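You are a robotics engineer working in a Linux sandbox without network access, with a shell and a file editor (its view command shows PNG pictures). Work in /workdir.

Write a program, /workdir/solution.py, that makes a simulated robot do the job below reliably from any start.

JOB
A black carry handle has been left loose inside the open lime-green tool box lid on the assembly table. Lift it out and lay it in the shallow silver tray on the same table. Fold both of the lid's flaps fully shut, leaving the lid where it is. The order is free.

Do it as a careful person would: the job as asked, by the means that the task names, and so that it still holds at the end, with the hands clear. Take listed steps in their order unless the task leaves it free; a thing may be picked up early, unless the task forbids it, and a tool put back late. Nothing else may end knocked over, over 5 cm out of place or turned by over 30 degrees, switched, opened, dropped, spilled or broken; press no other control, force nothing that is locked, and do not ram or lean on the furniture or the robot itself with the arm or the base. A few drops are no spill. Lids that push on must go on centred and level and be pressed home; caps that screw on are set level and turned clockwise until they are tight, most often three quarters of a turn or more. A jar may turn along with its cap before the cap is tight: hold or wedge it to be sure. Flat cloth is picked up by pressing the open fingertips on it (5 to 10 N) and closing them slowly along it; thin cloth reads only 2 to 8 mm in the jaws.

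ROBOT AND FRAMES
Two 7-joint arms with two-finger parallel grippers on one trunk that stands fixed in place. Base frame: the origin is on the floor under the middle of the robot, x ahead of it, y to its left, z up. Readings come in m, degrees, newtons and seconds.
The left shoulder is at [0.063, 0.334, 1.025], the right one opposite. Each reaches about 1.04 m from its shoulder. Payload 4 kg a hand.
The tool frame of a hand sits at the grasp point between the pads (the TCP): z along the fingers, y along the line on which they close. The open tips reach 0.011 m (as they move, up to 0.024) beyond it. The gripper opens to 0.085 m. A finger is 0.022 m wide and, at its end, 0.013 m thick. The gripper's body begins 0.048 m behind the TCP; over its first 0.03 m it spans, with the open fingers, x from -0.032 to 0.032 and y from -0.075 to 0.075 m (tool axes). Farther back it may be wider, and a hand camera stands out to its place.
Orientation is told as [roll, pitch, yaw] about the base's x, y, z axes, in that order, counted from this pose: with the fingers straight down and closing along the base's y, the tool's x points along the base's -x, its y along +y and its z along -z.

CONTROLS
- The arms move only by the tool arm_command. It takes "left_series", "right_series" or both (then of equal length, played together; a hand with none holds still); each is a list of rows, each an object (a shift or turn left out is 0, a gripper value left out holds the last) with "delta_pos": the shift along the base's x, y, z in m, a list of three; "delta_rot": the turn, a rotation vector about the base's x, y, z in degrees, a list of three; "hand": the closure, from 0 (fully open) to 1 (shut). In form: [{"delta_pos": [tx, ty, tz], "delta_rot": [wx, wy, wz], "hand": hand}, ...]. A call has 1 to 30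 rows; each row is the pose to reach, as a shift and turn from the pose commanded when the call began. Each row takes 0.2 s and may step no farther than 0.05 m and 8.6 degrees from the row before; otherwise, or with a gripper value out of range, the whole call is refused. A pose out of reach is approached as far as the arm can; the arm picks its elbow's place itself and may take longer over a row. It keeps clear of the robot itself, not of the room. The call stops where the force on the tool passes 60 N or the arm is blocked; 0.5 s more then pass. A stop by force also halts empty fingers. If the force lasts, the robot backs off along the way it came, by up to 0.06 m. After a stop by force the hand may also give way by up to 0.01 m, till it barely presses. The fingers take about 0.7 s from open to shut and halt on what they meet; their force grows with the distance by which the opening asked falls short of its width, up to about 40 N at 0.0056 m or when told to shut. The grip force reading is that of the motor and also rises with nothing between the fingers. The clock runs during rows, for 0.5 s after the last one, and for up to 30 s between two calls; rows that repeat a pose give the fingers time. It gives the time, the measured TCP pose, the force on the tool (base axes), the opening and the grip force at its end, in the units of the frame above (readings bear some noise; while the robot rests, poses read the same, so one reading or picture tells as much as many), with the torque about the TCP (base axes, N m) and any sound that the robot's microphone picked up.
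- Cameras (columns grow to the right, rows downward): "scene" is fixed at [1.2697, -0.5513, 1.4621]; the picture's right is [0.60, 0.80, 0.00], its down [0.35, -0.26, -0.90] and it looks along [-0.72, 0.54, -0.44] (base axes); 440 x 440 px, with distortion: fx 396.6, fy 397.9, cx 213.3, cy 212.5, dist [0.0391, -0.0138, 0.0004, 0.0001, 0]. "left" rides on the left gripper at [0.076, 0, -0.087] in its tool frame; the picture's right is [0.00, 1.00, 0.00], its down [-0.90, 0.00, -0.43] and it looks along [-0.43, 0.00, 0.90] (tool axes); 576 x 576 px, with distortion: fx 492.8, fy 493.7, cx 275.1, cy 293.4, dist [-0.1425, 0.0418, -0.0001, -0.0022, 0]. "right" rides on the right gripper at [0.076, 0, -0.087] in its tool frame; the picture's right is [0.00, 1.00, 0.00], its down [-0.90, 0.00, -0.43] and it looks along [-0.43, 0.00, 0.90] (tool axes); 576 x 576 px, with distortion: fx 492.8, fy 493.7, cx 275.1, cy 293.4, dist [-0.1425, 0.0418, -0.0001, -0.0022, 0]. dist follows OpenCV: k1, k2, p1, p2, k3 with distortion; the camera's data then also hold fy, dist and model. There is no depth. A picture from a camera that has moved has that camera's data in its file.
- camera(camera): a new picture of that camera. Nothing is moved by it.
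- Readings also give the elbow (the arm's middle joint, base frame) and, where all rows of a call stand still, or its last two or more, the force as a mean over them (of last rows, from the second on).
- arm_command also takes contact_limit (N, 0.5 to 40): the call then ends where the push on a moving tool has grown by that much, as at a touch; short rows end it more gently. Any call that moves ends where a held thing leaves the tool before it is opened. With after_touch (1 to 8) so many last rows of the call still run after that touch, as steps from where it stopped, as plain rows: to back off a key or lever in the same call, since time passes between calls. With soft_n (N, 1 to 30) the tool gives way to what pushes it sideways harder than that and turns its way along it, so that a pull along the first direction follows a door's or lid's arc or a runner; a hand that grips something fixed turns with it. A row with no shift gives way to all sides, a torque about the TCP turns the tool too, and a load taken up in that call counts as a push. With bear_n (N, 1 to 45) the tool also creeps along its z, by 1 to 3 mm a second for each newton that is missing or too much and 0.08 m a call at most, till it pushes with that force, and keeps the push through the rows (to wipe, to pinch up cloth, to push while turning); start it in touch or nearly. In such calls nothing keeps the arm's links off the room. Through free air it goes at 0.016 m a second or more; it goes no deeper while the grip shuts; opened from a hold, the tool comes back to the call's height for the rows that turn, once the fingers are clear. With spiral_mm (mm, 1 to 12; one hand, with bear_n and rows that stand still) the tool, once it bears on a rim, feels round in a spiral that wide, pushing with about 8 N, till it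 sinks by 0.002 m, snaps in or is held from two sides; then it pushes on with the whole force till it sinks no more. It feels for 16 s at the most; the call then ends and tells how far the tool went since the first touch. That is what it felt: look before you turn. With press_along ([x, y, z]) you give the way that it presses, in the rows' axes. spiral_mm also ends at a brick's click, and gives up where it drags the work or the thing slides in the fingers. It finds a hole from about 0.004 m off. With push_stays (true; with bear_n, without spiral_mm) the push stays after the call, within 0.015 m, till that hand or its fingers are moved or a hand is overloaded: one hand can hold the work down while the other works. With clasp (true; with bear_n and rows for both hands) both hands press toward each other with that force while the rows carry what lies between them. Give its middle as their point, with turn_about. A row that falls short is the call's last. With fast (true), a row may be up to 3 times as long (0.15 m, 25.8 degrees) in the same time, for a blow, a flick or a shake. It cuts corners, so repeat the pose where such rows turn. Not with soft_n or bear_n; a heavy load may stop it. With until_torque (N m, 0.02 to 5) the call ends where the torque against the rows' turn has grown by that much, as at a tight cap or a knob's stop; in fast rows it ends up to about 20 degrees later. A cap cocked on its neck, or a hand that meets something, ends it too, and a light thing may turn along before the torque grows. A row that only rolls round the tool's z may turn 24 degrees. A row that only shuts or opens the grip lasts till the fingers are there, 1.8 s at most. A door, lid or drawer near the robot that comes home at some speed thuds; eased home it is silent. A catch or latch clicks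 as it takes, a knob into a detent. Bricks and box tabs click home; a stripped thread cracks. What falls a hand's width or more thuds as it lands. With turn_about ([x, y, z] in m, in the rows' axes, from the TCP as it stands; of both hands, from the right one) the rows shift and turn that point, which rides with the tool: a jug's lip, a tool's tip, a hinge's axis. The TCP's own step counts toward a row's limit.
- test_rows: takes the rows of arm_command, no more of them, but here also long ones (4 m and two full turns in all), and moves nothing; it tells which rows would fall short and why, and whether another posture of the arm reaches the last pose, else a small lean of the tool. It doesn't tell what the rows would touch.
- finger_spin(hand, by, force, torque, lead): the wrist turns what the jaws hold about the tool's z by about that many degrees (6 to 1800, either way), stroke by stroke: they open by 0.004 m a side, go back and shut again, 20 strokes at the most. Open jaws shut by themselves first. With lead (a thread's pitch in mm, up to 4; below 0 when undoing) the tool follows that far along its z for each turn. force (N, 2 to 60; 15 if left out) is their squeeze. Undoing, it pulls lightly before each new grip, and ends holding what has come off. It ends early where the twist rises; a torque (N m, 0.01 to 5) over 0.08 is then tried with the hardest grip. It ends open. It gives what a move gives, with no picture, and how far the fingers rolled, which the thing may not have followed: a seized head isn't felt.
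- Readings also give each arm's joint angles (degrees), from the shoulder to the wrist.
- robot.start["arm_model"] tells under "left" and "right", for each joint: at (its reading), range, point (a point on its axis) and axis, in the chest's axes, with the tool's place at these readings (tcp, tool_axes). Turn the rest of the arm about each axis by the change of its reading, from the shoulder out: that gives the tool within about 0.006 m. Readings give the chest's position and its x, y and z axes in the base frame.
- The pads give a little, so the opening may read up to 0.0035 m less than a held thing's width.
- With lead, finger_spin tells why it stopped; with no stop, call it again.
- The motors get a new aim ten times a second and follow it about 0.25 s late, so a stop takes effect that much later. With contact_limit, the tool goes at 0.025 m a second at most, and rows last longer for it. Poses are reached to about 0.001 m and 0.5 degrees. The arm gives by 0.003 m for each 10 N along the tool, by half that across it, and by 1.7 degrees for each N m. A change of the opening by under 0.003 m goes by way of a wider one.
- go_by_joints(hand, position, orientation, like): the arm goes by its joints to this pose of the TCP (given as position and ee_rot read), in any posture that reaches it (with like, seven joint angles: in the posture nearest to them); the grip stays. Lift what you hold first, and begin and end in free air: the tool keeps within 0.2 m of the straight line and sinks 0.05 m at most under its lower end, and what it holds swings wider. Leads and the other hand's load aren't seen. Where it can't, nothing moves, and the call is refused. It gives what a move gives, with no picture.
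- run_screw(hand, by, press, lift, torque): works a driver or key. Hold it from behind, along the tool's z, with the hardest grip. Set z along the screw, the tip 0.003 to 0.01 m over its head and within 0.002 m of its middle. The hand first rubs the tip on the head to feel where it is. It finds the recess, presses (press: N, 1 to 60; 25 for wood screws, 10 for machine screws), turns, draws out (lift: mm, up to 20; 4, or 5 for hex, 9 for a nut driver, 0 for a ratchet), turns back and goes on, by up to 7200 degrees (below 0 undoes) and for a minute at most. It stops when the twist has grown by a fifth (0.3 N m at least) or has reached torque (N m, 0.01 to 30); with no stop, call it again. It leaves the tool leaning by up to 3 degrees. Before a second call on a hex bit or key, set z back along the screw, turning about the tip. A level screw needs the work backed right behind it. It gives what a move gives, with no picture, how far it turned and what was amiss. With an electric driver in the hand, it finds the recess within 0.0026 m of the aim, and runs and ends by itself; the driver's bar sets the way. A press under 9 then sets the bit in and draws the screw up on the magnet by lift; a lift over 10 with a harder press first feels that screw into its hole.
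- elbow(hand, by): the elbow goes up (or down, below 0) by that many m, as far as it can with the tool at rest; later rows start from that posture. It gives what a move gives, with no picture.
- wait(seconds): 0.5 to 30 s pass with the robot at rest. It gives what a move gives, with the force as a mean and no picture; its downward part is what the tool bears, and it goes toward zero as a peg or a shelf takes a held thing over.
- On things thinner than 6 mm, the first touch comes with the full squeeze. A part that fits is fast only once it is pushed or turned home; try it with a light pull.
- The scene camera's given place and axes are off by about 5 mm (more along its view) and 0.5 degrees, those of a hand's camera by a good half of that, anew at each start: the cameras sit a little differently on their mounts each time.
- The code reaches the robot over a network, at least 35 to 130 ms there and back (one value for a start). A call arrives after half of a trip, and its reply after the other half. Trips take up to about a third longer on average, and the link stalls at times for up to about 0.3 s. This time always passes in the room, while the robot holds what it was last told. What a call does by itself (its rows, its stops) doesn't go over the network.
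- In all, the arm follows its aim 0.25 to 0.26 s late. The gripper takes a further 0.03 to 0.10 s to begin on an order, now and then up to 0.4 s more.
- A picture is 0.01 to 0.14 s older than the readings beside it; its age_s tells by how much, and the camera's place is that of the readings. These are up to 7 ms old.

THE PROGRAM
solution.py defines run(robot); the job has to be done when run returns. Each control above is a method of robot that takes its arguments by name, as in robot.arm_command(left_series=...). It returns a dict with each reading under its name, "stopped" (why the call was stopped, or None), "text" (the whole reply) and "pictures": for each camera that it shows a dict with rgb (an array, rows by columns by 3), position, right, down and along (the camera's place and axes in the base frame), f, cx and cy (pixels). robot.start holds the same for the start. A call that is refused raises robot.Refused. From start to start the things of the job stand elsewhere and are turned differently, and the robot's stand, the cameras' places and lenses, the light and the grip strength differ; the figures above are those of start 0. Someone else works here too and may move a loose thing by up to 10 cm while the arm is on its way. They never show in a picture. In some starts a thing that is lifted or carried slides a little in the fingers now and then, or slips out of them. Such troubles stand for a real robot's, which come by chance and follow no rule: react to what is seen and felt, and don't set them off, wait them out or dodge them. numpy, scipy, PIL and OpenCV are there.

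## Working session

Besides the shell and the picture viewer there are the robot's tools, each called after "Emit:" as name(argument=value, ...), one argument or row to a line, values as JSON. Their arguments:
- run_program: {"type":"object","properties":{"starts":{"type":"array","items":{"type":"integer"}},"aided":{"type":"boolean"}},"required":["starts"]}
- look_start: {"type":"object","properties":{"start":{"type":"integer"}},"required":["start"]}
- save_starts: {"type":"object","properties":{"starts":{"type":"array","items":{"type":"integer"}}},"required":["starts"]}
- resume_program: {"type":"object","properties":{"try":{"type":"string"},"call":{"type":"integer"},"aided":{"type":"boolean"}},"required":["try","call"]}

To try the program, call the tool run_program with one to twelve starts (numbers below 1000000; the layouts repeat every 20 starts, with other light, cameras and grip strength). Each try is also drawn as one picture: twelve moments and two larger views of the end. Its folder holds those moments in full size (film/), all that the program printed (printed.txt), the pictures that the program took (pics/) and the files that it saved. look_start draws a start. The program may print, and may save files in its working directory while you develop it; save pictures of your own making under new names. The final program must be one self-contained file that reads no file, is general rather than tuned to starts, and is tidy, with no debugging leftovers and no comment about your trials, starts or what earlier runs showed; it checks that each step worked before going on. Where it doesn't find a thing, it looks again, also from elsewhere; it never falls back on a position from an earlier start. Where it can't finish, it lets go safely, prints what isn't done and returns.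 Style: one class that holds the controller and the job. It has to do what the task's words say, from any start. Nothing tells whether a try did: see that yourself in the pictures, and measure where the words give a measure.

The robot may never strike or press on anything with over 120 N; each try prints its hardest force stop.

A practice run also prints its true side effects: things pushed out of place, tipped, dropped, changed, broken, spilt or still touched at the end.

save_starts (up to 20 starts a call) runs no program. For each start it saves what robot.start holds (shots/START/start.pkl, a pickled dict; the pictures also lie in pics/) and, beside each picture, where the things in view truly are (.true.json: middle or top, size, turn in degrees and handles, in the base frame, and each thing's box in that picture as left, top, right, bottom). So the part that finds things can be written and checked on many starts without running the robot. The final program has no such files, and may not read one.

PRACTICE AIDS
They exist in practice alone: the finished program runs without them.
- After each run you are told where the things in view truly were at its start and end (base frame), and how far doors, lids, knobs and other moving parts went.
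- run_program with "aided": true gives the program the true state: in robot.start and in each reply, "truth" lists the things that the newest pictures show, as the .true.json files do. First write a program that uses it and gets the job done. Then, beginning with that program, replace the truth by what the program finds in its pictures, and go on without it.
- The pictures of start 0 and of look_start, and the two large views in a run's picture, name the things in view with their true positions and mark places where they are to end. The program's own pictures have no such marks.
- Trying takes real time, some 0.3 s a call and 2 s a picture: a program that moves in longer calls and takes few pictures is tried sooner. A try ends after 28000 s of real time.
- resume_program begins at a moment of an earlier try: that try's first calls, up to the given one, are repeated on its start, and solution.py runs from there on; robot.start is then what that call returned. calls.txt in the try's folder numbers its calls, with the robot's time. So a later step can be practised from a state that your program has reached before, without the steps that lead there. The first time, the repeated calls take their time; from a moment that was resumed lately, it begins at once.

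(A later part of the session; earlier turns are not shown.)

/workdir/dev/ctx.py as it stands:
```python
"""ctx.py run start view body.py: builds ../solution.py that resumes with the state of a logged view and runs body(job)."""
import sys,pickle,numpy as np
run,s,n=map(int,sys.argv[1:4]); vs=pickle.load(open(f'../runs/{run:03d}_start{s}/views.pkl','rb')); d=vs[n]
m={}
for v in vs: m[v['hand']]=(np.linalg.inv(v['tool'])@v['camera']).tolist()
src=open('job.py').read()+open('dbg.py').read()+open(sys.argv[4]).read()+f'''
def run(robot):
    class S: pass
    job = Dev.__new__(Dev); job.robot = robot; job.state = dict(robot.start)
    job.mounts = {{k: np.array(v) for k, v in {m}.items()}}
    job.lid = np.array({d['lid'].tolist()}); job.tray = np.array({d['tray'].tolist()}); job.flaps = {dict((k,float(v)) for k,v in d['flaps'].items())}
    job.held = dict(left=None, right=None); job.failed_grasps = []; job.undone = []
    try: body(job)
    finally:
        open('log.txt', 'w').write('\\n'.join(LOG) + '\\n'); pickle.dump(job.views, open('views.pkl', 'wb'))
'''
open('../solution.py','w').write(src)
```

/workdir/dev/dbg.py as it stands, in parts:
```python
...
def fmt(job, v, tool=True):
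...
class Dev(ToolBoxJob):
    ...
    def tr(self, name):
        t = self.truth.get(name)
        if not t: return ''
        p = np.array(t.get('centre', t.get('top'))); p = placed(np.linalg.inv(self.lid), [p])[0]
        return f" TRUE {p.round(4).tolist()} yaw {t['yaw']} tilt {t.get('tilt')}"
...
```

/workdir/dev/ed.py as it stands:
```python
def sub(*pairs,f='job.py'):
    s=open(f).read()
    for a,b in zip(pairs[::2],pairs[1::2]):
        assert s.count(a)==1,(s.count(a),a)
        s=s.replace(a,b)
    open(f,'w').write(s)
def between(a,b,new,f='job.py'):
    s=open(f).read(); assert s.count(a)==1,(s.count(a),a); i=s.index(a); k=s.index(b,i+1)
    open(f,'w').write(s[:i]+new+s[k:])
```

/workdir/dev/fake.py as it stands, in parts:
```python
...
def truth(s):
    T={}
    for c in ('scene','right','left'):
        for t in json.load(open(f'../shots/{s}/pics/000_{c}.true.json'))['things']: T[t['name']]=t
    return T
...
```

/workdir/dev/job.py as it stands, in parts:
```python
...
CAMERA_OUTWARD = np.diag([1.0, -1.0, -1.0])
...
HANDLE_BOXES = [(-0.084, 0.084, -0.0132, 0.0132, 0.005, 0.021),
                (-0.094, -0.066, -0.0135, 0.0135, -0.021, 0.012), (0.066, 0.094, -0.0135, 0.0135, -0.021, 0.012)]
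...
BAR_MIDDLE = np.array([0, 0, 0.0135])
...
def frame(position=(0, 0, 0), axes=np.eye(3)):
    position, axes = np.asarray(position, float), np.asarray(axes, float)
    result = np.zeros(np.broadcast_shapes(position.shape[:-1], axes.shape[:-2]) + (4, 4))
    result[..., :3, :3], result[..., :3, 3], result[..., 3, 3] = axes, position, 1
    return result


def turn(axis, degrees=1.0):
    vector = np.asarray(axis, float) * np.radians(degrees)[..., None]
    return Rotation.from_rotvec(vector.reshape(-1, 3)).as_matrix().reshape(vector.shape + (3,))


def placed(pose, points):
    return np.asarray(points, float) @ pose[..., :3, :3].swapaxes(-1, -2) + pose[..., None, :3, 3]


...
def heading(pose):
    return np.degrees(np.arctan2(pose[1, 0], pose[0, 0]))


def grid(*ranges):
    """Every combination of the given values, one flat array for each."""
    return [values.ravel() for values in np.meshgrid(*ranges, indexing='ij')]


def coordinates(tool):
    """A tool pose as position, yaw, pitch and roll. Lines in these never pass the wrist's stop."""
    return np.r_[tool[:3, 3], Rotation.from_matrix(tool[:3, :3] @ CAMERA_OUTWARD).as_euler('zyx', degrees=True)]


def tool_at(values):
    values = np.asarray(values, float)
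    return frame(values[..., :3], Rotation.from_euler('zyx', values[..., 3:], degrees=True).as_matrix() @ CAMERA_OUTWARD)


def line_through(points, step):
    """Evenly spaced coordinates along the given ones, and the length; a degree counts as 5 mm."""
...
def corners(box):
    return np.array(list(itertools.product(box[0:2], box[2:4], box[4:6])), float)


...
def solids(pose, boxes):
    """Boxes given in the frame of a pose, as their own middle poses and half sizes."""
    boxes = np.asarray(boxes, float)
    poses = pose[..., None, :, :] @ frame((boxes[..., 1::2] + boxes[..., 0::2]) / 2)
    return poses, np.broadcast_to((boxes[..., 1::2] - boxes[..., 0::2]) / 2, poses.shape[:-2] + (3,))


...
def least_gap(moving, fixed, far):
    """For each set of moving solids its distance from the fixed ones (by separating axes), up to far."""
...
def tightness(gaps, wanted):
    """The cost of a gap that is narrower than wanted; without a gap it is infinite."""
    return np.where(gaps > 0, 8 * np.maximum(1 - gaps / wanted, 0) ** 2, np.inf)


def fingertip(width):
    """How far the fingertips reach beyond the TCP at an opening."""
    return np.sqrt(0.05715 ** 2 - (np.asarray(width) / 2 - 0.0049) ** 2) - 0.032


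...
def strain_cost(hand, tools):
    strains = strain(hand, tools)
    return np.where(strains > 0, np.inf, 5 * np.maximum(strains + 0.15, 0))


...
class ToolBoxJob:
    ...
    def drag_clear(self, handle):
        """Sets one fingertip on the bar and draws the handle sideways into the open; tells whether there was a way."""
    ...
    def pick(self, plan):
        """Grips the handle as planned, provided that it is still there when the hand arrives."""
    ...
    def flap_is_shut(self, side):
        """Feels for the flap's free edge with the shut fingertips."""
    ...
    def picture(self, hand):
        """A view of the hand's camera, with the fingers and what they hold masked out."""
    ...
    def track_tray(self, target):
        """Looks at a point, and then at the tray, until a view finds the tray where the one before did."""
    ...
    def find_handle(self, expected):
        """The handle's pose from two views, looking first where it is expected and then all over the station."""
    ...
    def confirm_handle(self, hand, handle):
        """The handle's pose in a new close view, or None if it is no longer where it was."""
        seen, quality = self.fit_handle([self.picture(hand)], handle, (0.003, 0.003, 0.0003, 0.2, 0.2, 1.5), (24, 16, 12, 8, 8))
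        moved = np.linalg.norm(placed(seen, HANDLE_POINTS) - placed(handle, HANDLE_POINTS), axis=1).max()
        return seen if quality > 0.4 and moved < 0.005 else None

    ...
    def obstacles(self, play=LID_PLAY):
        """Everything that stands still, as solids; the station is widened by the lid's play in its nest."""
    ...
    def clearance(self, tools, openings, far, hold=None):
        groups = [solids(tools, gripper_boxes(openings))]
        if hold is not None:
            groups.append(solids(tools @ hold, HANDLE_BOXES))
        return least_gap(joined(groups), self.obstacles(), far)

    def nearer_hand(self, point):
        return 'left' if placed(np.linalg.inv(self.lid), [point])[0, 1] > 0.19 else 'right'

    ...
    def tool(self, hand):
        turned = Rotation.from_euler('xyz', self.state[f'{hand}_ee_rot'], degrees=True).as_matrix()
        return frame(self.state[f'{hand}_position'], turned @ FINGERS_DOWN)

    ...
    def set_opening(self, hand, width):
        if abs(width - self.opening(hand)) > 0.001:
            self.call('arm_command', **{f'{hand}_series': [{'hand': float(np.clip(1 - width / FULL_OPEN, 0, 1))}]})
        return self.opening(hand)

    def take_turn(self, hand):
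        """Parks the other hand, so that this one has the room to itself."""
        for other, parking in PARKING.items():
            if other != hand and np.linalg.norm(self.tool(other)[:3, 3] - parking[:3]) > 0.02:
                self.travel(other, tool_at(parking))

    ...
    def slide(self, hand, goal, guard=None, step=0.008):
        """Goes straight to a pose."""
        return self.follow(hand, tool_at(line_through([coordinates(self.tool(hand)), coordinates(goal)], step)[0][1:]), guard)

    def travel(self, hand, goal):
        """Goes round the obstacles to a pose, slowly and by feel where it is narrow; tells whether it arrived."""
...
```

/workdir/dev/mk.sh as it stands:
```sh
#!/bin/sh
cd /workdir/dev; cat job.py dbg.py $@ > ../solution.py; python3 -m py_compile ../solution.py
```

Emit:
resume_program(
  try="017_start0",
  call=29,
  aided=true,
)

```text
start 0: the program ran to its end; ended at 89 s after 24 calls; force stops 0; side effects: none; picture: runs/019_start0/film.png
truly, at the start (base frame, m): carry handle middle [0.64, -0.205, 0.97], turned -90.0 degrees; weighing tray top [0.624, 0.587, 0.854], turned -27.0 degrees; left flap of lid number one middle [0.703, -0.155, 1.03], turned to 91.0 degrees (shut 0.0, open 98.0); right flap of lid number one middle [0.703, -0.403, 1.03], turned to 88.0 degrees (shut 0.0, open 98.0); left closing rod middle [0.548, -0.118, 0.981], turned to -0.0 degrees (shut 0.0, open 80.0); right closing rod middle [0.548, -0.443, 0.981], turned to -0.0 degrees (shut 0.0, open 80.0); tool box lid number one middle [0.702, -0.279, 0.967], turned -90.0 degrees; right press ram middle [0.678, 0.214, 0.948], slid to 0.0 (shut 0.0, open 0.05)
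truly, at the end (base frame, m): carry handle middle [0.649, -0.182, 0.97], turned -90.0 degrees; weighing tray top [0.624, 0.587, 0.854], turned -27.0 degrees; left flap of lid number one middle [0.703, -0.158, 1.03], turned to 91.0 degrees (shut 0.0, open 98.0); right flap of lid number one middle [0.704, -0.405, 1.03], turned to 88.0 degrees (shut 0.0, open 98.0); tool box lid number one middle [0.702, -0.282, 0.967], turned -90.0 degrees; left closing rod middle [0.548, -0.118, 0.981], turned to -0.0 degrees (shut 0.0, open 80.0); right closing rod middle [0.548, -0.443, 0.981], turned to -0.0 degrees (shut 0.0, open 80.0); right press ram middle [0.678, 0.214, 0.948], slid to 0.0 (shut 0.0, open 0.05)
truly, parts that move: left flap of lid number one turns from 0 (shut) to 98 (open) degrees: 91 at the start, 91 to 91 on the way, 91 at the end; right flap of lid number one turns from 0 (shut) to 98 (open) degrees: 88 at the start, 88 to 88 on the way, 88 at the end; left closing rod turns from 0 (shut) to 80 (open) degrees: -0 at the start, -0 to -0 on the way, -0 at the end; right closing rod turns from 0 (shut) to 80 (open) degrees: -0 at the start, -0 to -0 on the way, -0 at the end; right press ram slides from 0 (shut) to 50 (open) mm: 0 at the start, 0 to 0 on the way, 0 at the end; left press ram slides from 0 (shut) to 50 (open) mm: 0 at the start, 0 to 0 on the way, 0 at the end
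slide 2.5 T[-0.053, 0.082, 1.002, 0, 0, 36] [-1.2, -0.4, 0.1]
slide None T[-0.053, 0.082, 1.001, 0, 0, 36] [-0.3, -0.6, 3.2]
T[-0.054, 0.08, 1.002, 0, 0, 36] [-0.3, 2.9, 3.4]  TRUE [-0.0548, 0.1021, 0.97] yaw -90.0 tilt 0 [0.702, -0.281, 0.967]
T[-0.054, 0.073, 1.002, 0, 0, 36] [0.6, 3.0, 5.5]  TRUE [-0.0538, 0.0981, 0.97] yaw -90.0 tilt 0 [0.702, -0.282, 0.967]
T[-0.053, 0.068, 1.002, 0, 0, 36] [-0.3, 0.8, 4.6]  TRUE [-0.0538, 0.0971, 0.971] yaw -90.0 tilt 3 [0.702, -0.282, 0.967]
T[-0.053, 0.066, 1.002, 0, 0, 36] [0.4, 0.8, 6.0]  TRUE [-0.0538, 0.0961, 0.971] yaw -90.0 tilt 6 [0.702, -0.282, 0.967]
T[-0.053, 0.061, 1.002, 0, 0, 36] [-1.1, 0.4, 8.9]  TRUE [-0.0538, 0.0931, 0.972] yaw -90.0 tilt 13 [0.702, -0.282, 0.967]
T[-0.053, 0.055, 1.002, 0, 0, 36] [-1.7, -1.8, 10.1]  TRUE [-0.0538, 0.0901, 0.972] yaw -90.0 tilt 20 [0.702, -0.282, 0.967]
slide 10 T[-0.053, 0.057, 1.024, 0, 0, 35] [0.0, -0.3, 0.8]
 TRUE [-0.0538, 0.0981, 0.97] yaw -90.0 tilt 0
```

```bash
cd /workdir/dev; python3 - <<'E'
from ed import *
between("    def drag_clear(self, handle):","    def pick(self, plan):",'''    def drag_clear(self, handle):
        """Sets one fingertip on the bar and walks the handle sideways into the open; tells whether there was a way.

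        It goes in a zigzag along the bar, since a straight pull across the bar would tip the handle.
        """
        hand, opening = self.nearer_hand(handle[:3, 3]), 0.026
        sides, ways, leans, pitches, strokes = grid((-1, 1), (-1, 1), range(12, 45, 4), range(-20, 21, 10), (-0.02, 0.02))
        level = turn(Z, heading(handle) + 90 - 90 * sides)
        top = np.r_[placed(handle, [BAR_MIDDLE])[0, :2], placed(handle, corners(HANDLE_BOXES[0]))[:, 2].max()]
        paths, costs = [], np.abs(leans - 20) / 20 + np.abs(pitches) / 20
        for step in range(5):
            shifts = step % 2 * strokes[:, None] * level[:, :, 0] - 0.007 * step * level[:, :, 1]
            leaning = level @ turn(X, leans + (10 - leans) * step / 4) @ turn(Y, pitches)
            tips = top + shifts + 0.004 * level[:, :, 1] - opening / 2 * leaning[:, :, 1]
            paths.append(frame(tips, leaning @ turn(Z, 90 - 90 * ways) @ CAMERA_OUTWARD) @ frame(-fingertip(opening) * Z))
            gaps = self.clearance(paths[-1], np.full(len(costs), opening), 0.008)
            if step:
                gaps = np.minimum(gaps, least_gap(solids(frame(shifts + 0.01 * Z) @ handle, HANDLE_BOXES), self.obstacles(0), 0.008))
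            costs += tightness(gaps, 0.008) + strain_cost(hand, frame(0.03 * Z) @ paths[-1])
        path = np.array(paths)[:, np.argmin(costs)]
        self.take_turn(hand)
        self.set_opening(hand, opening)
        if not (np.isfinite(costs.min()) and self.travel(hand, frame(0.03 * Z) @ path[0])):
            return False
        if self.confirm_handle(hand, handle) is not None:
            self.slide(hand, frame(-0.006 * Z) @ path[0], guard=2.5, step=0.002)
            path[:, 2, 3] += self.tool(hand)[2, 3] - path[0, 2, 3] - 0.0015
            self.follow(hand, tool_at(line_through([coordinates(pose) for pose in path], 0.005)[0]), guard=12)
            self.slide(hand, frame(0.03 * Z) @ self.tool(hand), guard=10)
        return True

''')
E
cat > b2.py <<'E'
def body(j):
    H=j.find_handle(placed(j.lid,[(-0.055,0.1,0.97)])[0])
    f=j.follow
    def follow(hand,poses,guard=None,openings=None):
        if guard==12:
            for part in np.array_split(poses,8):
                r=f(hand,part,guard); j.picture(hand)
                print(fmt(j,j.tool(hand)),j.state[hand+'_ft_force'],j.tr('carry handle'),j.truth['tool box lid number one']['centre'])
            return r
        return f(hand,poses,guard,openings)
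    j.follow=follow
    print(j.drag_clear(H)); j.picture('right'); print(j.tr('carry handle'))
E
python3 ctx.py 17 0 11 b2.py
```

```text
(no output)
```

Emit:
resume_program(
  try="017_start0",
  call=29,
  aided=true,
)

```text
start 0: the program ran to its end; ended at 92 s after 27 calls; force stops 0; side effects: none; picture: runs/020_start0/film.png
truly, at the start (base frame, m): carry handle middle [0.64, -0.205, 0.97], turned -90.0 degrees; weighing tray top [0.624, 0.587, 0.854], turned -27.0 degrees; left flap of lid number one middle [0.703, -0.155, 1.03], turned to 91.0 degrees (shut 0.0, open 98.0); right flap of lid number one middle [0.703, -0.403, 1.03], turned to 88.0 degrees (shut 0.0, open 98.0); left closing rod middle [0.548, -0.118, 0.981], turned to -0.0 degrees (shut 0.0, open 80.0); right closing rod middle [0.548, -0.443, 0.981], turned to -0.0 degrees (shut 0.0, open 80.0); tool box lid number one middle [0.702, -0.279, 0.967], turned -90.0 degrees; right press ram middle [0.678, 0.214, 0.948], slid to 0.0 (shut 0.0, open 0.05)
truly, at the end (base frame, m): carry handle middle [0.649, -0.205, 0.97], turned -91.0 degrees; weighing tray top [0.624, 0.587, 0.854], turned -27.0 degrees; left flap of lid number one middle [0.703, -0.155, 1.03], turned to 91.0 degrees (shut 0.0, open 98.0); right flap of lid number one middle [0.703, -0.403, 1.03], turned to 87.9 degrees (shut 0.0, open 98.0); tool box lid number one middle [0.702, -0.279, 0.967], turned -90.0 degrees; left closing rod middle [0.548, -0.118, 0.981], turned to -0.0 degrees (shut 0.0, open 80.0); right closing rod middle [0.548, -0.443, 0.981], turned to -0.0 degrees (shut 0.0, open 80.0); right press ram middle [0.678, 0.214, 0.948], slid to 0.0 (shut 0.0, open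 0.05)
truly, parts that move: left flap of lid number one turns from 0 (shut) to 98 (open) degrees: 91 at the start, 91 to 91 on the way, 91 at the end; right flap of lid number one turns from 0 (shut) to 98 (open) degrees: 88 at the start, 87.9 to 88 on the way, 87.9 at the end; left closing rod turns from 0 (shut) to 80 (open) degrees: -0 at the start, -0 to -0 on the way, -0 at the end; right closing rod turns from 0 (shut) to 80 (open) degrees: -0 at the start, -0 to -0 on the way, -0 at the end; right press ram slides from 0 (shut) to 50 (open) mm: 0 at the start, 0 to 0 on the way, 0 at the end
T[-0.062, 0.08, 1.002, 0, 0, 33] [1.9, 0.2, 2.6]  TRUE [-0.0628, 0.1001, 0.97] yaw -90.0 tilt 0 [0.702, -0.279, 0.967]
T[-0.073, 0.078, 1.004, 0, 0, 29] [0.1, 0.3, 3.0]  TRUE [-0.0738, 0.0971, 0.97] yaw -90.0 tilt 0 [0.702, -0.279, 0.967]
T[-0.062, 0.075, 1.006, 1, 0, 25] [-1.3, 0.0, 6.3]  TRUE [-0.0628, 0.0941, 0.97] yaw -90.0 tilt 0 [0.702, -0.279, 0.967]
T[-0.056, 0.072, 1.007, 0, 0, 22] [2.2, 3.0, 7.4]  TRUE [-0.0568, 0.0901, 0.97] yaw -90.0 tilt 0 [0.702, -0.279, 0.967]
T[-0.067, 0.069, 1.008, 0, 0, 19] [1.6, -0.8, 8.6]  TRUE [-0.0678, 0.0861, 0.97] yaw -90.0 tilt 0 [0.702, -0.279, 0.967]
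T[-0.072, 0.068, 1.009, 0, 0, 16] [-1.1, 2.7, 10.4]  TRUE [-0.0728, 0.0841, 0.97] yaw -90.0 tilt 0 [0.702, -0.279, 0.967]
T[-0.063, 0.065, 1.01, 0, 0, 13] [-2.5, 1.0, 12.3]  TRUE [-0.0638, 0.0801, 0.97] yaw -90.0 tilt 0 [0.702, -0.279, 0.967]
T[-0.054, 0.064, 1.011, 0, 0, 10] [-3.7, 0.6, 15.2]  TRUE [-0.0548, 0.0781, 0.97] yaw -91.0 tilt 0 [0.702, -0.279, 0.967]
True
 TRUE [-0.0538, 0.0751, 0.97] yaw -91.0 tilt 0
```

```bash
cd /workdir/dev; python3 - <<'E'
from ed import *
sub("""            leaning = level @ turn(X, leans + (10 - leans) * step / 4) @ turn(Y, pitches)
            tips = top + shifts + 0.004 * level[:, :, 1] - opening / 2 * leaning[:, :, 1]
""","""            righted = (leans - 10) * step / 4
            leaning = level @ turn(X, leans - righted) @ turn(Y, pitches)
            tips = top + shifts + 0.004 * level[:, :, 1] - opening / 2 * leaning[:, :, 1] + 0.0001 * np.outer(righted, Z)
""")
E
./mk.sh
```

```text
(no output)
```

Emit:
run_program(
  starts=[0,3,5,6,7,9],
  aided=true,
)

```text
start 0: the program ran to its end; ended at 264 s after 111 calls; force stops 0; side effects: none; picture: runs/021_start0/film.png
truly, at the start (base frame, m): carry handle middle [0.64, -0.205, 0.97], turned -90.0 degrees; weighing tray top [0.624, 0.587, 0.854], turned -27.0 degrees; left flap of lid number one middle [0.703, -0.155, 1.03], turned to 91.0 degrees (shut 0.0, open 98.0); right flap of lid number one middle [0.703, -0.403, 1.03], turned to 88.0 degrees (shut 0.0, open 98.0); left closing rod middle [0.548, -0.118, 0.981], turned to -0.0 degrees (shut 0.0, open 80.0); right closing rod middle [0.548, -0.443, 0.981], turned to -0.0 degrees (shut 0.0, open 80.0); tool box lid number one middle [0.702, -0.279, 0.967], turned -90.0 degrees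; right press ram middle [0.678, 0.214, 0.948], slid to 0.0 (shut 0.0, open 0.05)
truly, at the end (base frame, m): carry handle middle [0.621, 0.577, 0.875], turned -117.0 degrees; weighing tray top [0.624, 0.587, 0.854], turned -27.0 degrees; left flap of lid number one middle [0.703, -0.201, 0.986], turned to -0.0 degrees (shut 0.0, open 98.0); right flap of lid number one middle [0.703, -0.36, 0.986], turned to -0.0 degrees (shut 0.0, open 98.0); right closing rod middle [0.548, -0.443, 0.981], turned to -0.0 degrees (shut 0.0, open 80.0); left closing rod middle [0.548, -0.118, 0.981], turned to -0.0 degrees (shut 0.0, open 80.0); tool box lid number one middle [0.702, -0.28, 0.967], turned -90.0 degrees; right press ram middle [0.678, 0.214, 0.948], slid to 0.0 (shut 0.0, open 0.05)
truly, parts that move: left flap of lid number one turns from 0 (shut) to 98 (open) degrees: 91 at the start, -0 to 91 on the way, -0 at the end; right flap of lid number one turns from 0 (shut) to 98 (open) degrees: 88 at the start, -0 to 88 on the way, -0 at the end; left closing rod turns from 0 (shut) to 80 (open) degrees: -0 at the start, -0 to -0 on the way, -0 at the end; right closing rod turns from 0 (shut) to 80 (open) degrees: -0 at the start, -0 to -0 on the way, -0 at the end; right press ram slides from 0 (shut) to 50 (open) mm: 0 at the start, 0 to 0 on the way, 0 at the end; left press ram slides from 0 (shut) to 50 (open) mm: 0 at the start, 0 to 0 on the way, 0 at the end
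Done.

start 3: the program ran to its end; ended at 282 s after 111 calls; force stops 0; side effects: none; picture: runs/021_start3/film.png
truly, at the start (base frame, m): carry handle middle [0.69, -0.255, 0.97], turned -90.0 degrees; left flap of lid number one middle [0.753, -0.205, 1.03], turned to 91.0 degrees (shut 0.0, open 98.0); right flap of lid number one middle [0.753, -0.453, 1.03], turned to 88.0 degrees (shut 0.0, open 98.0); left closing rod middle [0.598, -0.168, 0.981], turned to -0.0 degrees (shut 0.0, open 80.0); right press ram middle [0.728, 0.164, 0.948], slid to 0.0 (shut 0.0, open 0.05)
truly, at the end (base frame, m): carry handle middle [0.8, 0.532, 0.875], turned 50.0 degrees; weighing tray top [0.796, 0.527, 0.854], turned 142.0 degrees; left flap of lid number one middle [0.753, -0.251, 0.986], turned to -0.0 degrees (shut 0.0, open 98.0); right flap of lid number one middle [0.753, -0.41, 0.986], turned to -0.0 degrees (shut 0.0, open 98.0); left closing rod middle [0.598, -0.168, 0.981], turned to -0.0 degrees (shut 0.0, open 80.0); right closing rod middle [0.598, -0.493, 0.981], turned to -0.0 degrees (shut 0.0, open 80.0); tool box lid number one middle [0.752, -0.33, 0.967], turned -90.0 degrees
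truly, parts that move: left flap of lid number one turns from 0 (shut) to 98 (open) degrees: 91 at the start, -0 to 91 on the way, -0 at the end; right flap of lid number one turns from 0 (shut) to 98 (open) degrees: 88 at the start, -0 to 88 on the way, -0 at the end; left closing rod turns from 0 (shut) to 80 (open) degrees: -0 at the start, -0 to -0 on the way, -0 at the end; right press ram slides from 0 (shut) to 50 (open) mm: 0 at the start, 0 to 0 on the way, 0 at the end; right closing rod turns from 0 (shut) to 80 (open) degrees: -0 at the start, -0 to -0 on the way, -0 at the end; left press ram slides from 0 (shut) to 50 (open) mm: 0 at the start, 0 to 0.1 on the way, 0.1 at the end
Done.

start 5: the program ran to its end; ended at 260 s after 107 calls; force stops 0; side effects: none; picture: runs/021_start5/film.png
truly, at the start (base frame, m): carry handle middle [0.69, -0.205, 0.97], turned -90.0 degrees; weighing tray top [0.672, 0.452, 0.854], turned -159.0 degrees; left flap of lid number one middle [0.753, -0.155, 1.03], turned to 91.0 degrees (shut 0.0, open 98.0); right flap of lid number one middle [0.753, -0.403, 1.03], turned to 88.0 degrees (shut 0.0, open 98.0); left closing rod middle [0.598, -0.118, 0.981], turned to -0.0 degrees (shut 0.0, open 80.0); right closing rod middle [0.598, -0.443, 0.981], turned to -0.0 degrees (shut 0.0, open 80.0)
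truly, at the end (base frame, m): carry handle middle [0.672, 0.453, 0.875], turned -69.0 degrees; weighing tray top [0.672, 0.452, 0.854], turned -159.0 degrees; left flap of lid number one middle [0.754, -0.199, 0.986], turned to -0.0 degrees (shut 0.0, open 98.0); right flap of lid number one middle [0.754, -0.358, 0.986], turned to -0.0 degrees (shut 0.0, open 98.0); right closing rod middle [0.598, -0.443, 0.981], turned to -0.0 degrees (shut 0.0, open 80.0); left closing rod middle [0.598, -0.118, 0.981], turned to -0.0 degrees (shut 0.0, open 80.0); tool box lid number one middle [0.752, -0.278, 0.967], turned -90.0 degrees
truly, parts that move: left flap of lid number one turns from 0 (shut) to 98 (open) degrees: 91 at the start, -0 to 91 on the way, -0 at the end; right flap of lid number one turns from 0 (shut) to 98 (open) degrees: 88 at the start, -0 to 88 on the way, -0 at the end; left closing rod turns from 0 (shut) to 80 (open) degrees: -0 at the start, -0 to -0 on the way, -0 at the end; right closing rod turns from 0 (shut) to 80 (open) degrees: -0 at the start, -0 to -0 on the way, -0 at the end; left press ram slides from 0 (shut) to 50 (open) mm: 0 at the start, 0 to 0 on the way, 0 at the end; right press ram slides from 0 (shut) to 50 (open) mm: 0 at the start, 0 to 0 on the way, 0 at the end
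Done.

start 6: the program ran to its end; ended at 260 s after 110 calls; force stops 0; side effects: none; picture: runs/021_start6/film.png
truly, at the start (base frame, m): carry handle middle [0.69, -0.205, 0.97], turned -90.0 degrees; left flap of lid number one middle [0.753, -0.155, 1.03], turned to 91.0 degrees (shut 0.0, open 98.0); right flap of lid number one middle [0.753, -0.403, 1.03], turned to 88.0 degrees (shut 0.0, open 98.0); left closing rod middle [0.598, -0.118, 0.981], turned to -0.0 degrees (shut 0.0, open 80.0); right closing rod middle [0.598, -0.443, 0.981], turned to -0.0 degrees (shut 0.0, open 80.0)
truly, at the end (base frame, m): carry handle middle [0.642, 0.489, 0.875], turned 169.0 degrees; weighing tray top [0.641, 0.498, 0.854], turned -101.0 degrees; left flap of lid number one middle [0.754, -0.2, 0.986], turned to -0.0 degrees (shut 0.0, open 98.0); right flap of lid number one middle [0.754, -0.359, 0.986], turned to -0.0 degrees (shut 0.0, open 98.0); right closing rod middle [0.598, -0.443, 0.981], turned to -0.0 degrees (shut 0.0, open 80.0); left closing rod middle [0.598, -0.118, 0.981], turned to -0.0 degrees (shut 0.0, open 80.0); tool box lid number one middle [0.752, -0.279, 0.967], turned -90.0 degrees
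truly, parts that move: left flap of lid number one turns from 0 (shut) to 98 (open) degrees: 91 at the start, -0 to 91 on the way, -0 at the end; right flap of lid number one turns from 0 (shut) to 98 (open) degrees: 88 at the start, -0 to 88 on the way, -0 at the end; left closing rod turns from 0 (shut) to 80 (open) degrees: -0 at the start, -0 to -0 on the way, -0 at the end; right closing rod turns from 0 (shut) to 80 (open) degrees: -0 at the start, -0 to -0 on the way, -0 at the end; left press ram slides from 0 (shut) to 50 (open) mm: 0 at the start, 0 to 0 on the way, 0 at the end; right press ram slides from 0 (shut) to 50 (open) mm: 0 at the start, 0 to 0 on the way, 0 at the end
Done.

start 7: the program ran to its end; ended at 243 s after 97 calls; force stops 0; side effects: none; picture: runs/021_start7/film.png
truly, at the start (base frame, m): carry handle middle [0.64, -0.255, 0.97], turned -90.0 degrees; weighing tray top [0.615, 0.489, 0.854], turned -116.0 degrees; left flap of lid number one middle [0.703, -0.205, 1.03], turned to 91.0 degrees (shut 0.0, open 98.0); right flap of lid number one middle [0.703, -0.453, 1.03], turned to 88.0 degrees (shut 0.0, open 98.0); left closing rod middle [0.548, -0.167, 0.981], turned to -0.0 degrees (shut 0.0, open 80.0); right closing rod middle [0.548, -0.493, 0.981], turned to -0.0 degrees (shut 0.0, open 80.0); right press ram middle [0.678, 0.164, 0.948], slid to 0.0 (shut 0.0, open 0.05); tool box lid number one middle [0.702, -0.329, 0.967], turned -90.0 degrees
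truly, at the end (base frame, m): carry handle middle [0.615, 0.495, 0.875], turned 155.0 degrees; weighing tray top [0.615, 0.489, 0.854], turned -116.0 degrees; left flap of lid number one middle [0.704, -0.251, 0.986], turned to -0.0 degrees (shut 0.0, open 98.0); right flap of lid number one middle [0.704, -0.41, 0.986], turned to -0.0 degrees (shut 0.0, open 98.0); left closing rod middle [0.548, -0.167, 0.981], turned to -0.0 degrees (shut 0.0, open 80.0); right closing rod middle [0.548, -0.493, 0.981], turned to -0.0 degrees (shut 0.0, open 80.0); tool box lid number one middle [0.702, -0.33, 0.967], turned -90.0 degrees
truly, parts that move: left flap of lid number one turns from 0 (shut) to 98 (open) degrees: 91 at the start, -0 to 91 on the way, -0 at the end; right flap of lid number one turns from 0 (shut) to 98 (open) degrees: 88 at the start, -0 to 88 on the way, -0 at the end; left closing rod turns from 0 (shut) to 80 (open) degrees: -0 at the start, -0 to -0 on the way, -0 at the end; right closing rod turns from 0 (shut) to 80 (open) degrees: -0 at the start, -0 to -0 on the way, -0 at the end; right press ram slides from 0 (shut) to 50 (open) mm: 0 at the start, 0 to 0 on the way, 0 at the end; left press ram slides from 0 (shut) to 50 (open) mm: 0 at the start, 0 to 0 on the way, 0 at the end
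Done.

start 9: the program ran to its end; ended at 326 s after 130 calls; force stops 0; side effects: none; picture: runs/021_start9/film.png
truly, at the start (base frame, m): carry handle middle [0.699, -0.255, 0.97], turned -90.0 degrees; left flap of lid number one middle [0.762, -0.205, 1.03], turned to 91.0 degrees (shut 0.0, open 98.0); right flap of lid number one middle [0.762, -0.453, 1.03], turned to 88.0 degrees (shut 0.0, open 98.0); left closing rod middle [0.598, -0.168, 0.981], turned to -0.0 degrees (shut 0.0, open 80.0); right closing rod middle [0.598, -0.493, 0.981], turned to -0.0 degrees (shut 0.0, open 80.0); right press ram middle [0.728, 0.164, 0.948], slid to 0.0 (shut 0.0, open 0.05)
truly, at the end (base frame, m): carry handle middle [0.532, 0.522, 0.868], turned -10.0 degrees; weighing tray top [0.532, 0.524, 0.854], turned -101.0 degrees; left flap of lid number one middle [0.763, -0.251, 0.986], turned to -0.0 degrees (shut 0.0, open 98.0); right flap of lid number one middle [0.762, -0.41, 0.986], turned to -0.0 degrees (shut 0.0, open 98.0); left closing rod middle [0.598, -0.168, 0.981], turned to -0.0 degrees (shut 0.0, open 80.0); right closing rod middle [0.598, -0.493, 0.981], turned to -0.0 degrees (shut 0.0, open 80.0); tool box lid number one middle [0.761, -0.329, 0.967], turned -90.0 degrees; weighing tray middle [0.532, 0.524, 0.858], turned -101.0 degrees
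truly, parts that move: left flap of lid number one turns from 0 (shut) to 98 (open) degrees: 91 at the start, -0 to 91 on the way, -0 at the end; right flap of lid number one turns from 0 (shut) to 98 (open) degrees: 88 at the start, -0 to 88 on the way, -0 at the end; left closing rod turns from 0 (shut) to 80 (open) degrees: -0 at the start, -0 to -0 on the way, -0 at the end; right closing rod turns from 0 (shut) to 80 (open) degrees: -0 at the start, -0 to -0 on the way, -0 at the end; right press ram slides from 0 (shut) to 50 (open) mm: 0 at the start, 0 to 0 on the way, 0 at the end; left press ram slides from 0 (shut) to 50 (open) mm: 0 at the start, 0 to 0 on the way, 0 at the end
Done.
```

```bash
cd /workdir; cat > lg <<'E'
#!/bin/sh
grep -v "spot_handle\|set_opening\|track_tray.*True\|pick -> True\|^   #1 t\|confirm_handle -> P\|flap_is_shut.*True\|T\[-0.03.,.*0.05.,.*1.01.,.*0,.*-10,.*0\]" runs/$1_start$2/log.txt | sed 's/, /,/g; s/-0\.0,/0,/g; s/opening=/o=/; s/width=/w=/; s/ \[[0-9]s\]//; s/the force on the tool  \[\]/F/; s/ -> None / /' | cut -c1-190
E
./lg 021 3; echo; ./lg 021 9; for s in 0 5 6 7; do echo $s; ./lg 021 $s | grep "^   #\|False\|None\|fit_any"; done
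```

```text
#11 v3 find_lid [ 0.7506 -0.3303] -0.00 (90.862,87.594) TRUE [ 0.752 -0.33 ] 91.0 88.0
#16 v5 find_tray P[0.0439,0.8585,0.854,0.0,0.0,142.0] TRUE [0.0454,0.8573,0.858] yaw 142.0 tilt 0
#21 v7 find_handle -> P[-0.0609,0.0757,0.9701,0.1,0.0,0.0] q=0.77 TRUE [-0.0606,0.0753,0.97] yaw -90.0 tilt 0
#21 v7 plan_transfer -> {hand=right grasp=T[-0.061,0.07,0.996,0,0,20] o=0.038 w=0.029 place=T[-0.16,0.304,0.897,0,0,20] to_tray=False cost=18.528} 
   #31 t=75.3 right stop=F T[-0.158,0.304,0.896,0,0,20] F=[-0.1,-0.8,0.8]
#33 v9 deliver -> [0.591,-0.03,0.87] 
#38 v11 find_handle -> P[-0.1574,0.3094,0.871,0,0.0,-0.3] q=0.72 TRUE [-0.1566,0.3093,0.871] yaw -90.0 tilt 0
#38 v11 plan_transfer -> {hand=left grasp=T[-0.157,0.31,0.898,0,0,-4] o=0.051 w=0.027 place=T[0.034,0.846,0.9,-32,-21,30] to_tray=True cost=10.535} 
   #48 t=121.2 left stop=the held thing left th ['heard: thud,thud'] T[-0.094,0.761,1.202,-5,-26,-21] F=[-1.0,0.6,0.6]
#48 v13 travel(left,T[-0.081,0.818,1.193,-5,-27,-23]) -> False 
#48 v13 look_at(left,[0.795,0.528,0.854],0.400) 
#48 v13 track_tray -> False 
#48 v13 deliver -> [0.668,0.425,0.87] 
#53 v15 find_handle -> P[-0.1084,0.6526,0.8711,-179.9,0.0,131.1] q=0.76 TRUE [-0.1086,0.6523,0.871] yaw -139.0 tilt 180
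#53 v15 plan_transfer -> {hand=left grasp=T[-0.158,0.715,0.895,131,17,-5] o=0.054 w=0.030 place=T[0.102,0.804,0.899,-37,-22,16] to_tray=True cost=10.976} 
   #67 t=178.6 left stop=F T[0.104,0.805,0.898,-37,-22,16] F=[-0.2,0.5,0.1]
#69 v18 deliver -> [0.783,0.52,0.874] 
#74 v20 find_handle -> P[0.049,0.8625,0.875,-180.0,0,139.9] q=0.82 TRUE [0.0494,0.8623,0.875] yaw 50.0 tilt 180
#76 v21 find_tray P[0.0445,0.8577,0.854,0.0,0.0,142.0] TRUE [0.0454,0.8573,0.858] yaw 142.0 tilt 0
#82 v23 find_lid [ 0.7514 -0.3304] 0.06 (90.989,87.700) TRUE [ 0.752 -0.33 ] 91.0 88.0
   #88 t=227.7 right stop=None ['heard: thud'] T[-0.005,0.028,1.016,0,-12,33] F=[-0.6,0.3,0.5]
#98 v25 find_lid [ 0.7507 -0.3278] 0.06 (0.001,88.422) TRUE [ 0.752 -0.329] -0.0 87.9
   #104 t=265.2 right stop=None ['heard: thud'] T[-0.003,-0.029,1.017,0,-12,-33] F=[-0.1,0.5,0.7]
end t=281.5 calls=111 undone=[] cpu=68

#11 v3 find_lid [ 0.76   -0.3301] 0.01 (90.774,87.792) TRUE [ 0.761 -0.33 ] 91.0 88.0
#16 v5 find_tray P[-0.2292,0.8415,0.854,0.0,0.0,81.0] TRUE [-0.2299,0.8422,0.858] yaw -100.0 tilt 0
#21 v7 find_handle -> P[-0.0609,0.075,0.97,0.0,0.0,0.0] q=0.83 TRUE [-0.061,0.0751,0.97] yaw -90.0 tilt 0
#21 v7 plan_transfer -> {hand=right grasp=T[-0.063,0.07,0.997,0,-8,20] o=0.041 w=0.029 place=T[-0.162,0.307,0.9,0,-8,15] to_tray=False cost=18.758} 
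   #32 t=77.3 right stop=F T[-0.162,0.305,0.904,0,-8,15] F=[0.3,0.6,-0.3]
#34 v9 deliver -> [0.593,-0.031,0.87] 
#39 v11 find_handle -> P[-0.1607,0.3148,0.871,-0.1,0,-0.6] q=0.82 TRUE [-0.16,0.3152,0.871] yaw -91.0 tilt 0
#39 v11 plan_transfer -> {hand=left grasp=T[-0.161,0.314,0.898,-1,0,4] o=0.051 w=0.027 place=T[-0.23,0.842,0.901,-99,-4,-1] to_tray=True cost=0.254} 
   #48 t=123.6 left stop=None ['heard: thud'] T[-0.232,0.638,1.189,0,-22,14] F=[-0.7,0.9,-0.7]
   #49 t=124.7 left stop=the held thing left th [] T[-0.235,0.659,1.189,0,-22,15] F=[-0.5,1.1,-1.0]
#49 v13 travel(left,T[-0.281,0.878,1.209,0,-15,21]) -> False 
#49 v13 look_at(left,[0.531,0.511,0.854],0.400) 
#49 v13 track_tray -> False 
#49 v13 deliver -> [0.534,0.335,0.87] 
#54 v15 find_handle -> P[-0.2227,0.6671,0.8635,90.0,0,138.9] q=0.77 TRUE [-0.2229,0.6672,0.864] yaw 49.0 tilt 94
#56 v16 find_tray P[-0.2301,0.8413,0.854,0.0,0.0,81.0] TRUE [-0.2299,0.8422,0.858] yaw -100.0 tilt 0
#56 v16 plan_transfer -> {hand=left grasp=T[-0.212,0.675,0.885,-41,6,5] o=0.039 w=0.015 place=T[-0.217,0.836,0.889,-99,-1,8] to_tray=True cost=2.291} 
   #66 t=163.1 left stop=the held thing left th [] T[-0.22,0.702,0.928,-36,3,7] F=[-0.7,-0.1,1.0]
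#66 v18 travel(left,T[-0.282,0.878,1.209,0,-15,21]) -> False 
#66 v18 look_at(left,[0.53,0.511,0.854],0.400) 
#66 v18 track_tray -> False 
#66 v18 deliver -> [0.533,0.366,0.87] 
#71 v20 find_handle -> P[-0.2259,0.6826,0.8635,90.0,0,149.3] q=0.74 TRUE [-0.2259,0.6832,0.864] yaw 59.0 tilt 94
#73 v21 find_tray P[-0.2268,0.8526,0.854,0.0,0.0,79.0] TRUE [-0.2279,0.8542,0.858] yaw -101.0 tilt 0
#73 v21 plan_transfer -> {hand=left grasp=T[-0.218,0.689,0.888,-30,3,11] o=0.042 w=0.018 place=T[-0.22,0.848,0.895,-99,-14,6] to_tray=True cost=2.619} 
   #86 t=220.9 left stop=F T[-0.222,0.848,0.896,-99,-14,6] F=[0.3,-0.4,0.5]
#88 v24 deliver -> [0.521,0.519,0.874] 
#93 v26 find_handle -> P[-0.2277,0.8518,0.8675,89.8,0.0,80.2] q=0.75 TRUE [-0.2279,0.8522,0.868] yaw -10.0 tilt 94
#95 v27 find_tray P[-0.2274,0.8532,0.854,0.0,0.0,80.0] TRUE [-0.2279,0.8542,0.858] yaw -101.0 tilt 0
#101 v29 find_lid [ 0.7606 -0.3297] 0.06 (90.468,88.070) TRUE [ 0.761 -0.33 ] 91.0 88.0
   #107 t=271.0 right stop=None ['heard: thud'] T[-0.003,0.028,1.014,0,-12,33] F=[0.3,0.7,0.2]
#117 v31 find_lid [ 0.7603 -0.3283] 0.10 (0.000,88.228) TRUE [ 0.761 -0.329] -0.0 87.9
   #123 t=309.3 right stop=None ['heard: thud'] T[-0.004,-0.028,1.017,0,-12,-33] F=[0.6,0.7,0.6]
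end t=325.5 calls=130 undone=[] cpu=84
0
#21 v7 plan_transfer -> {hand=right grasp=T[-0.061,0.069,0.997,0,0,20] o=0.041 w=0.029 place=T[-0.16,0.305,0.898,0,0,20] to_tray=False cost=17.451} 
#24 v8 pick -> False 
#33 v12 plan_transfer -> {hand=right grasp=T[-0.041,0.052,1.007,0,0,0] o=0.050 w=0.026 place=T[-0.16,0.31,0.908,0,0,0] to_tray=False cost=22.269} 
   #45 t=100.3 right stop=F T[-0.159,0.31,0.912,0,0,0] F=[-0.6,-0.6,0.9]
   #67 t=159.1 left stop=F T[-0.086,0.846,0.896,-24,-13,26] F=[-0.5,0.3,-0.1]
   #104 t=248.1 right stop=None ['heard: thud'] T[-0.005,-0.028,1.016,0,-12,-33] F=[0.0,-0.6,0.4]
5
#21 v7 plan_transfer -> {hand=right grasp=T[-0.064,0.068,0.998,0,-8,16] o=0.037 w=0.028 place=T[-0.162,0.307,0.901,0,-8,11] to_tray=False cost=18.793} 
#24 v8 pick -> False 
#33 v12 plan_transfer -> {hand=right grasp=T[-0.081,0.05,1.007,-1,-8,0] o=0.050 w=0.026 place=T[-0.163,0.292,0.909,0,-8,5] to_tray=False cost=22.002} 
   #44 t=104.0 right stop=F T[-0.163,0.291,0.91,0,-8,5] F=[-0.6,-0.6,0.2]
   #63 t=155.3 left stop=F T[-0.078,0.733,0.903,21,0,0] F=[0.6,-0.5,0.5]
   #88 t=216.4 right stop=F T[-0.036,0.05,1.016,0,-10,0] F=[0.0,-0.4,-0.5]
   #100 t=244.2 right stop=None ['heard: thud'] T[-0.004,-0.027,1.016,0,-12,-33] F=[0.0,-0.1,-0.7]
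6
#21 v7 plan_transfer -> {hand=right grasp=T[-0.061,0.07,0.995,0,0,24] o=0.041 w=0.029 place=T[-0.16,0.307,0.898,0,0,19] to_tray=False cost=19.339} 
#24 v8 pick -> False 
#33 v12 plan_transfer -> {hand=right grasp=T[-0.047,0.05,1.01,0,-8,0] o=0.038 w=0.026 place=T[-0.164,0.291,0.912,0,-8,5] to_tray=False cost=23.898} 
   #45 t=97.7 right stop=F T[-0.163,0.291,0.912,0,-8,5] F=[-0.7,0.5,0.1]
   #66 t=155.1 left stop=F T[-0.11,0.765,0.904,-101,0,0] F=[-0.3,-0.1,0.2]
   #103 t=244.2 right stop=None ['heard: thud'] T[-0.005,-0.029,1.016,0,-12,-33] F=[0.5,0.2,-0.5]
7
#21 v7 plan_transfer -> {hand=right grasp=T[-0.063,0.069,0.997,0,0,20] o=0.041 w=0.029 place=T[-0.16,0.305,0.898,0,0,20] to_tray=False cost=17.430} 
   #32 t=74.7 right stop=F T[-0.16,0.306,0.898,0,0,20] F=[-0.5,-0.6,1.2]
   #53 t=137.5 left stop=F T[-0.085,0.818,0.913,-116,1,10] F=[0.4,0.4,0.1]
   #74 t=189.0 right stop=None ['heard: thud'] T[-0.005,0.028,1.017,0,-12,33] F=[-0.2,0.5,-1.1]
   #90 t=226.9 right stop=None ['heard: thud'] T[-0.005,-0.029,1.016,0,-12,-33] F=[0.0,-1.0,-0.2]
```

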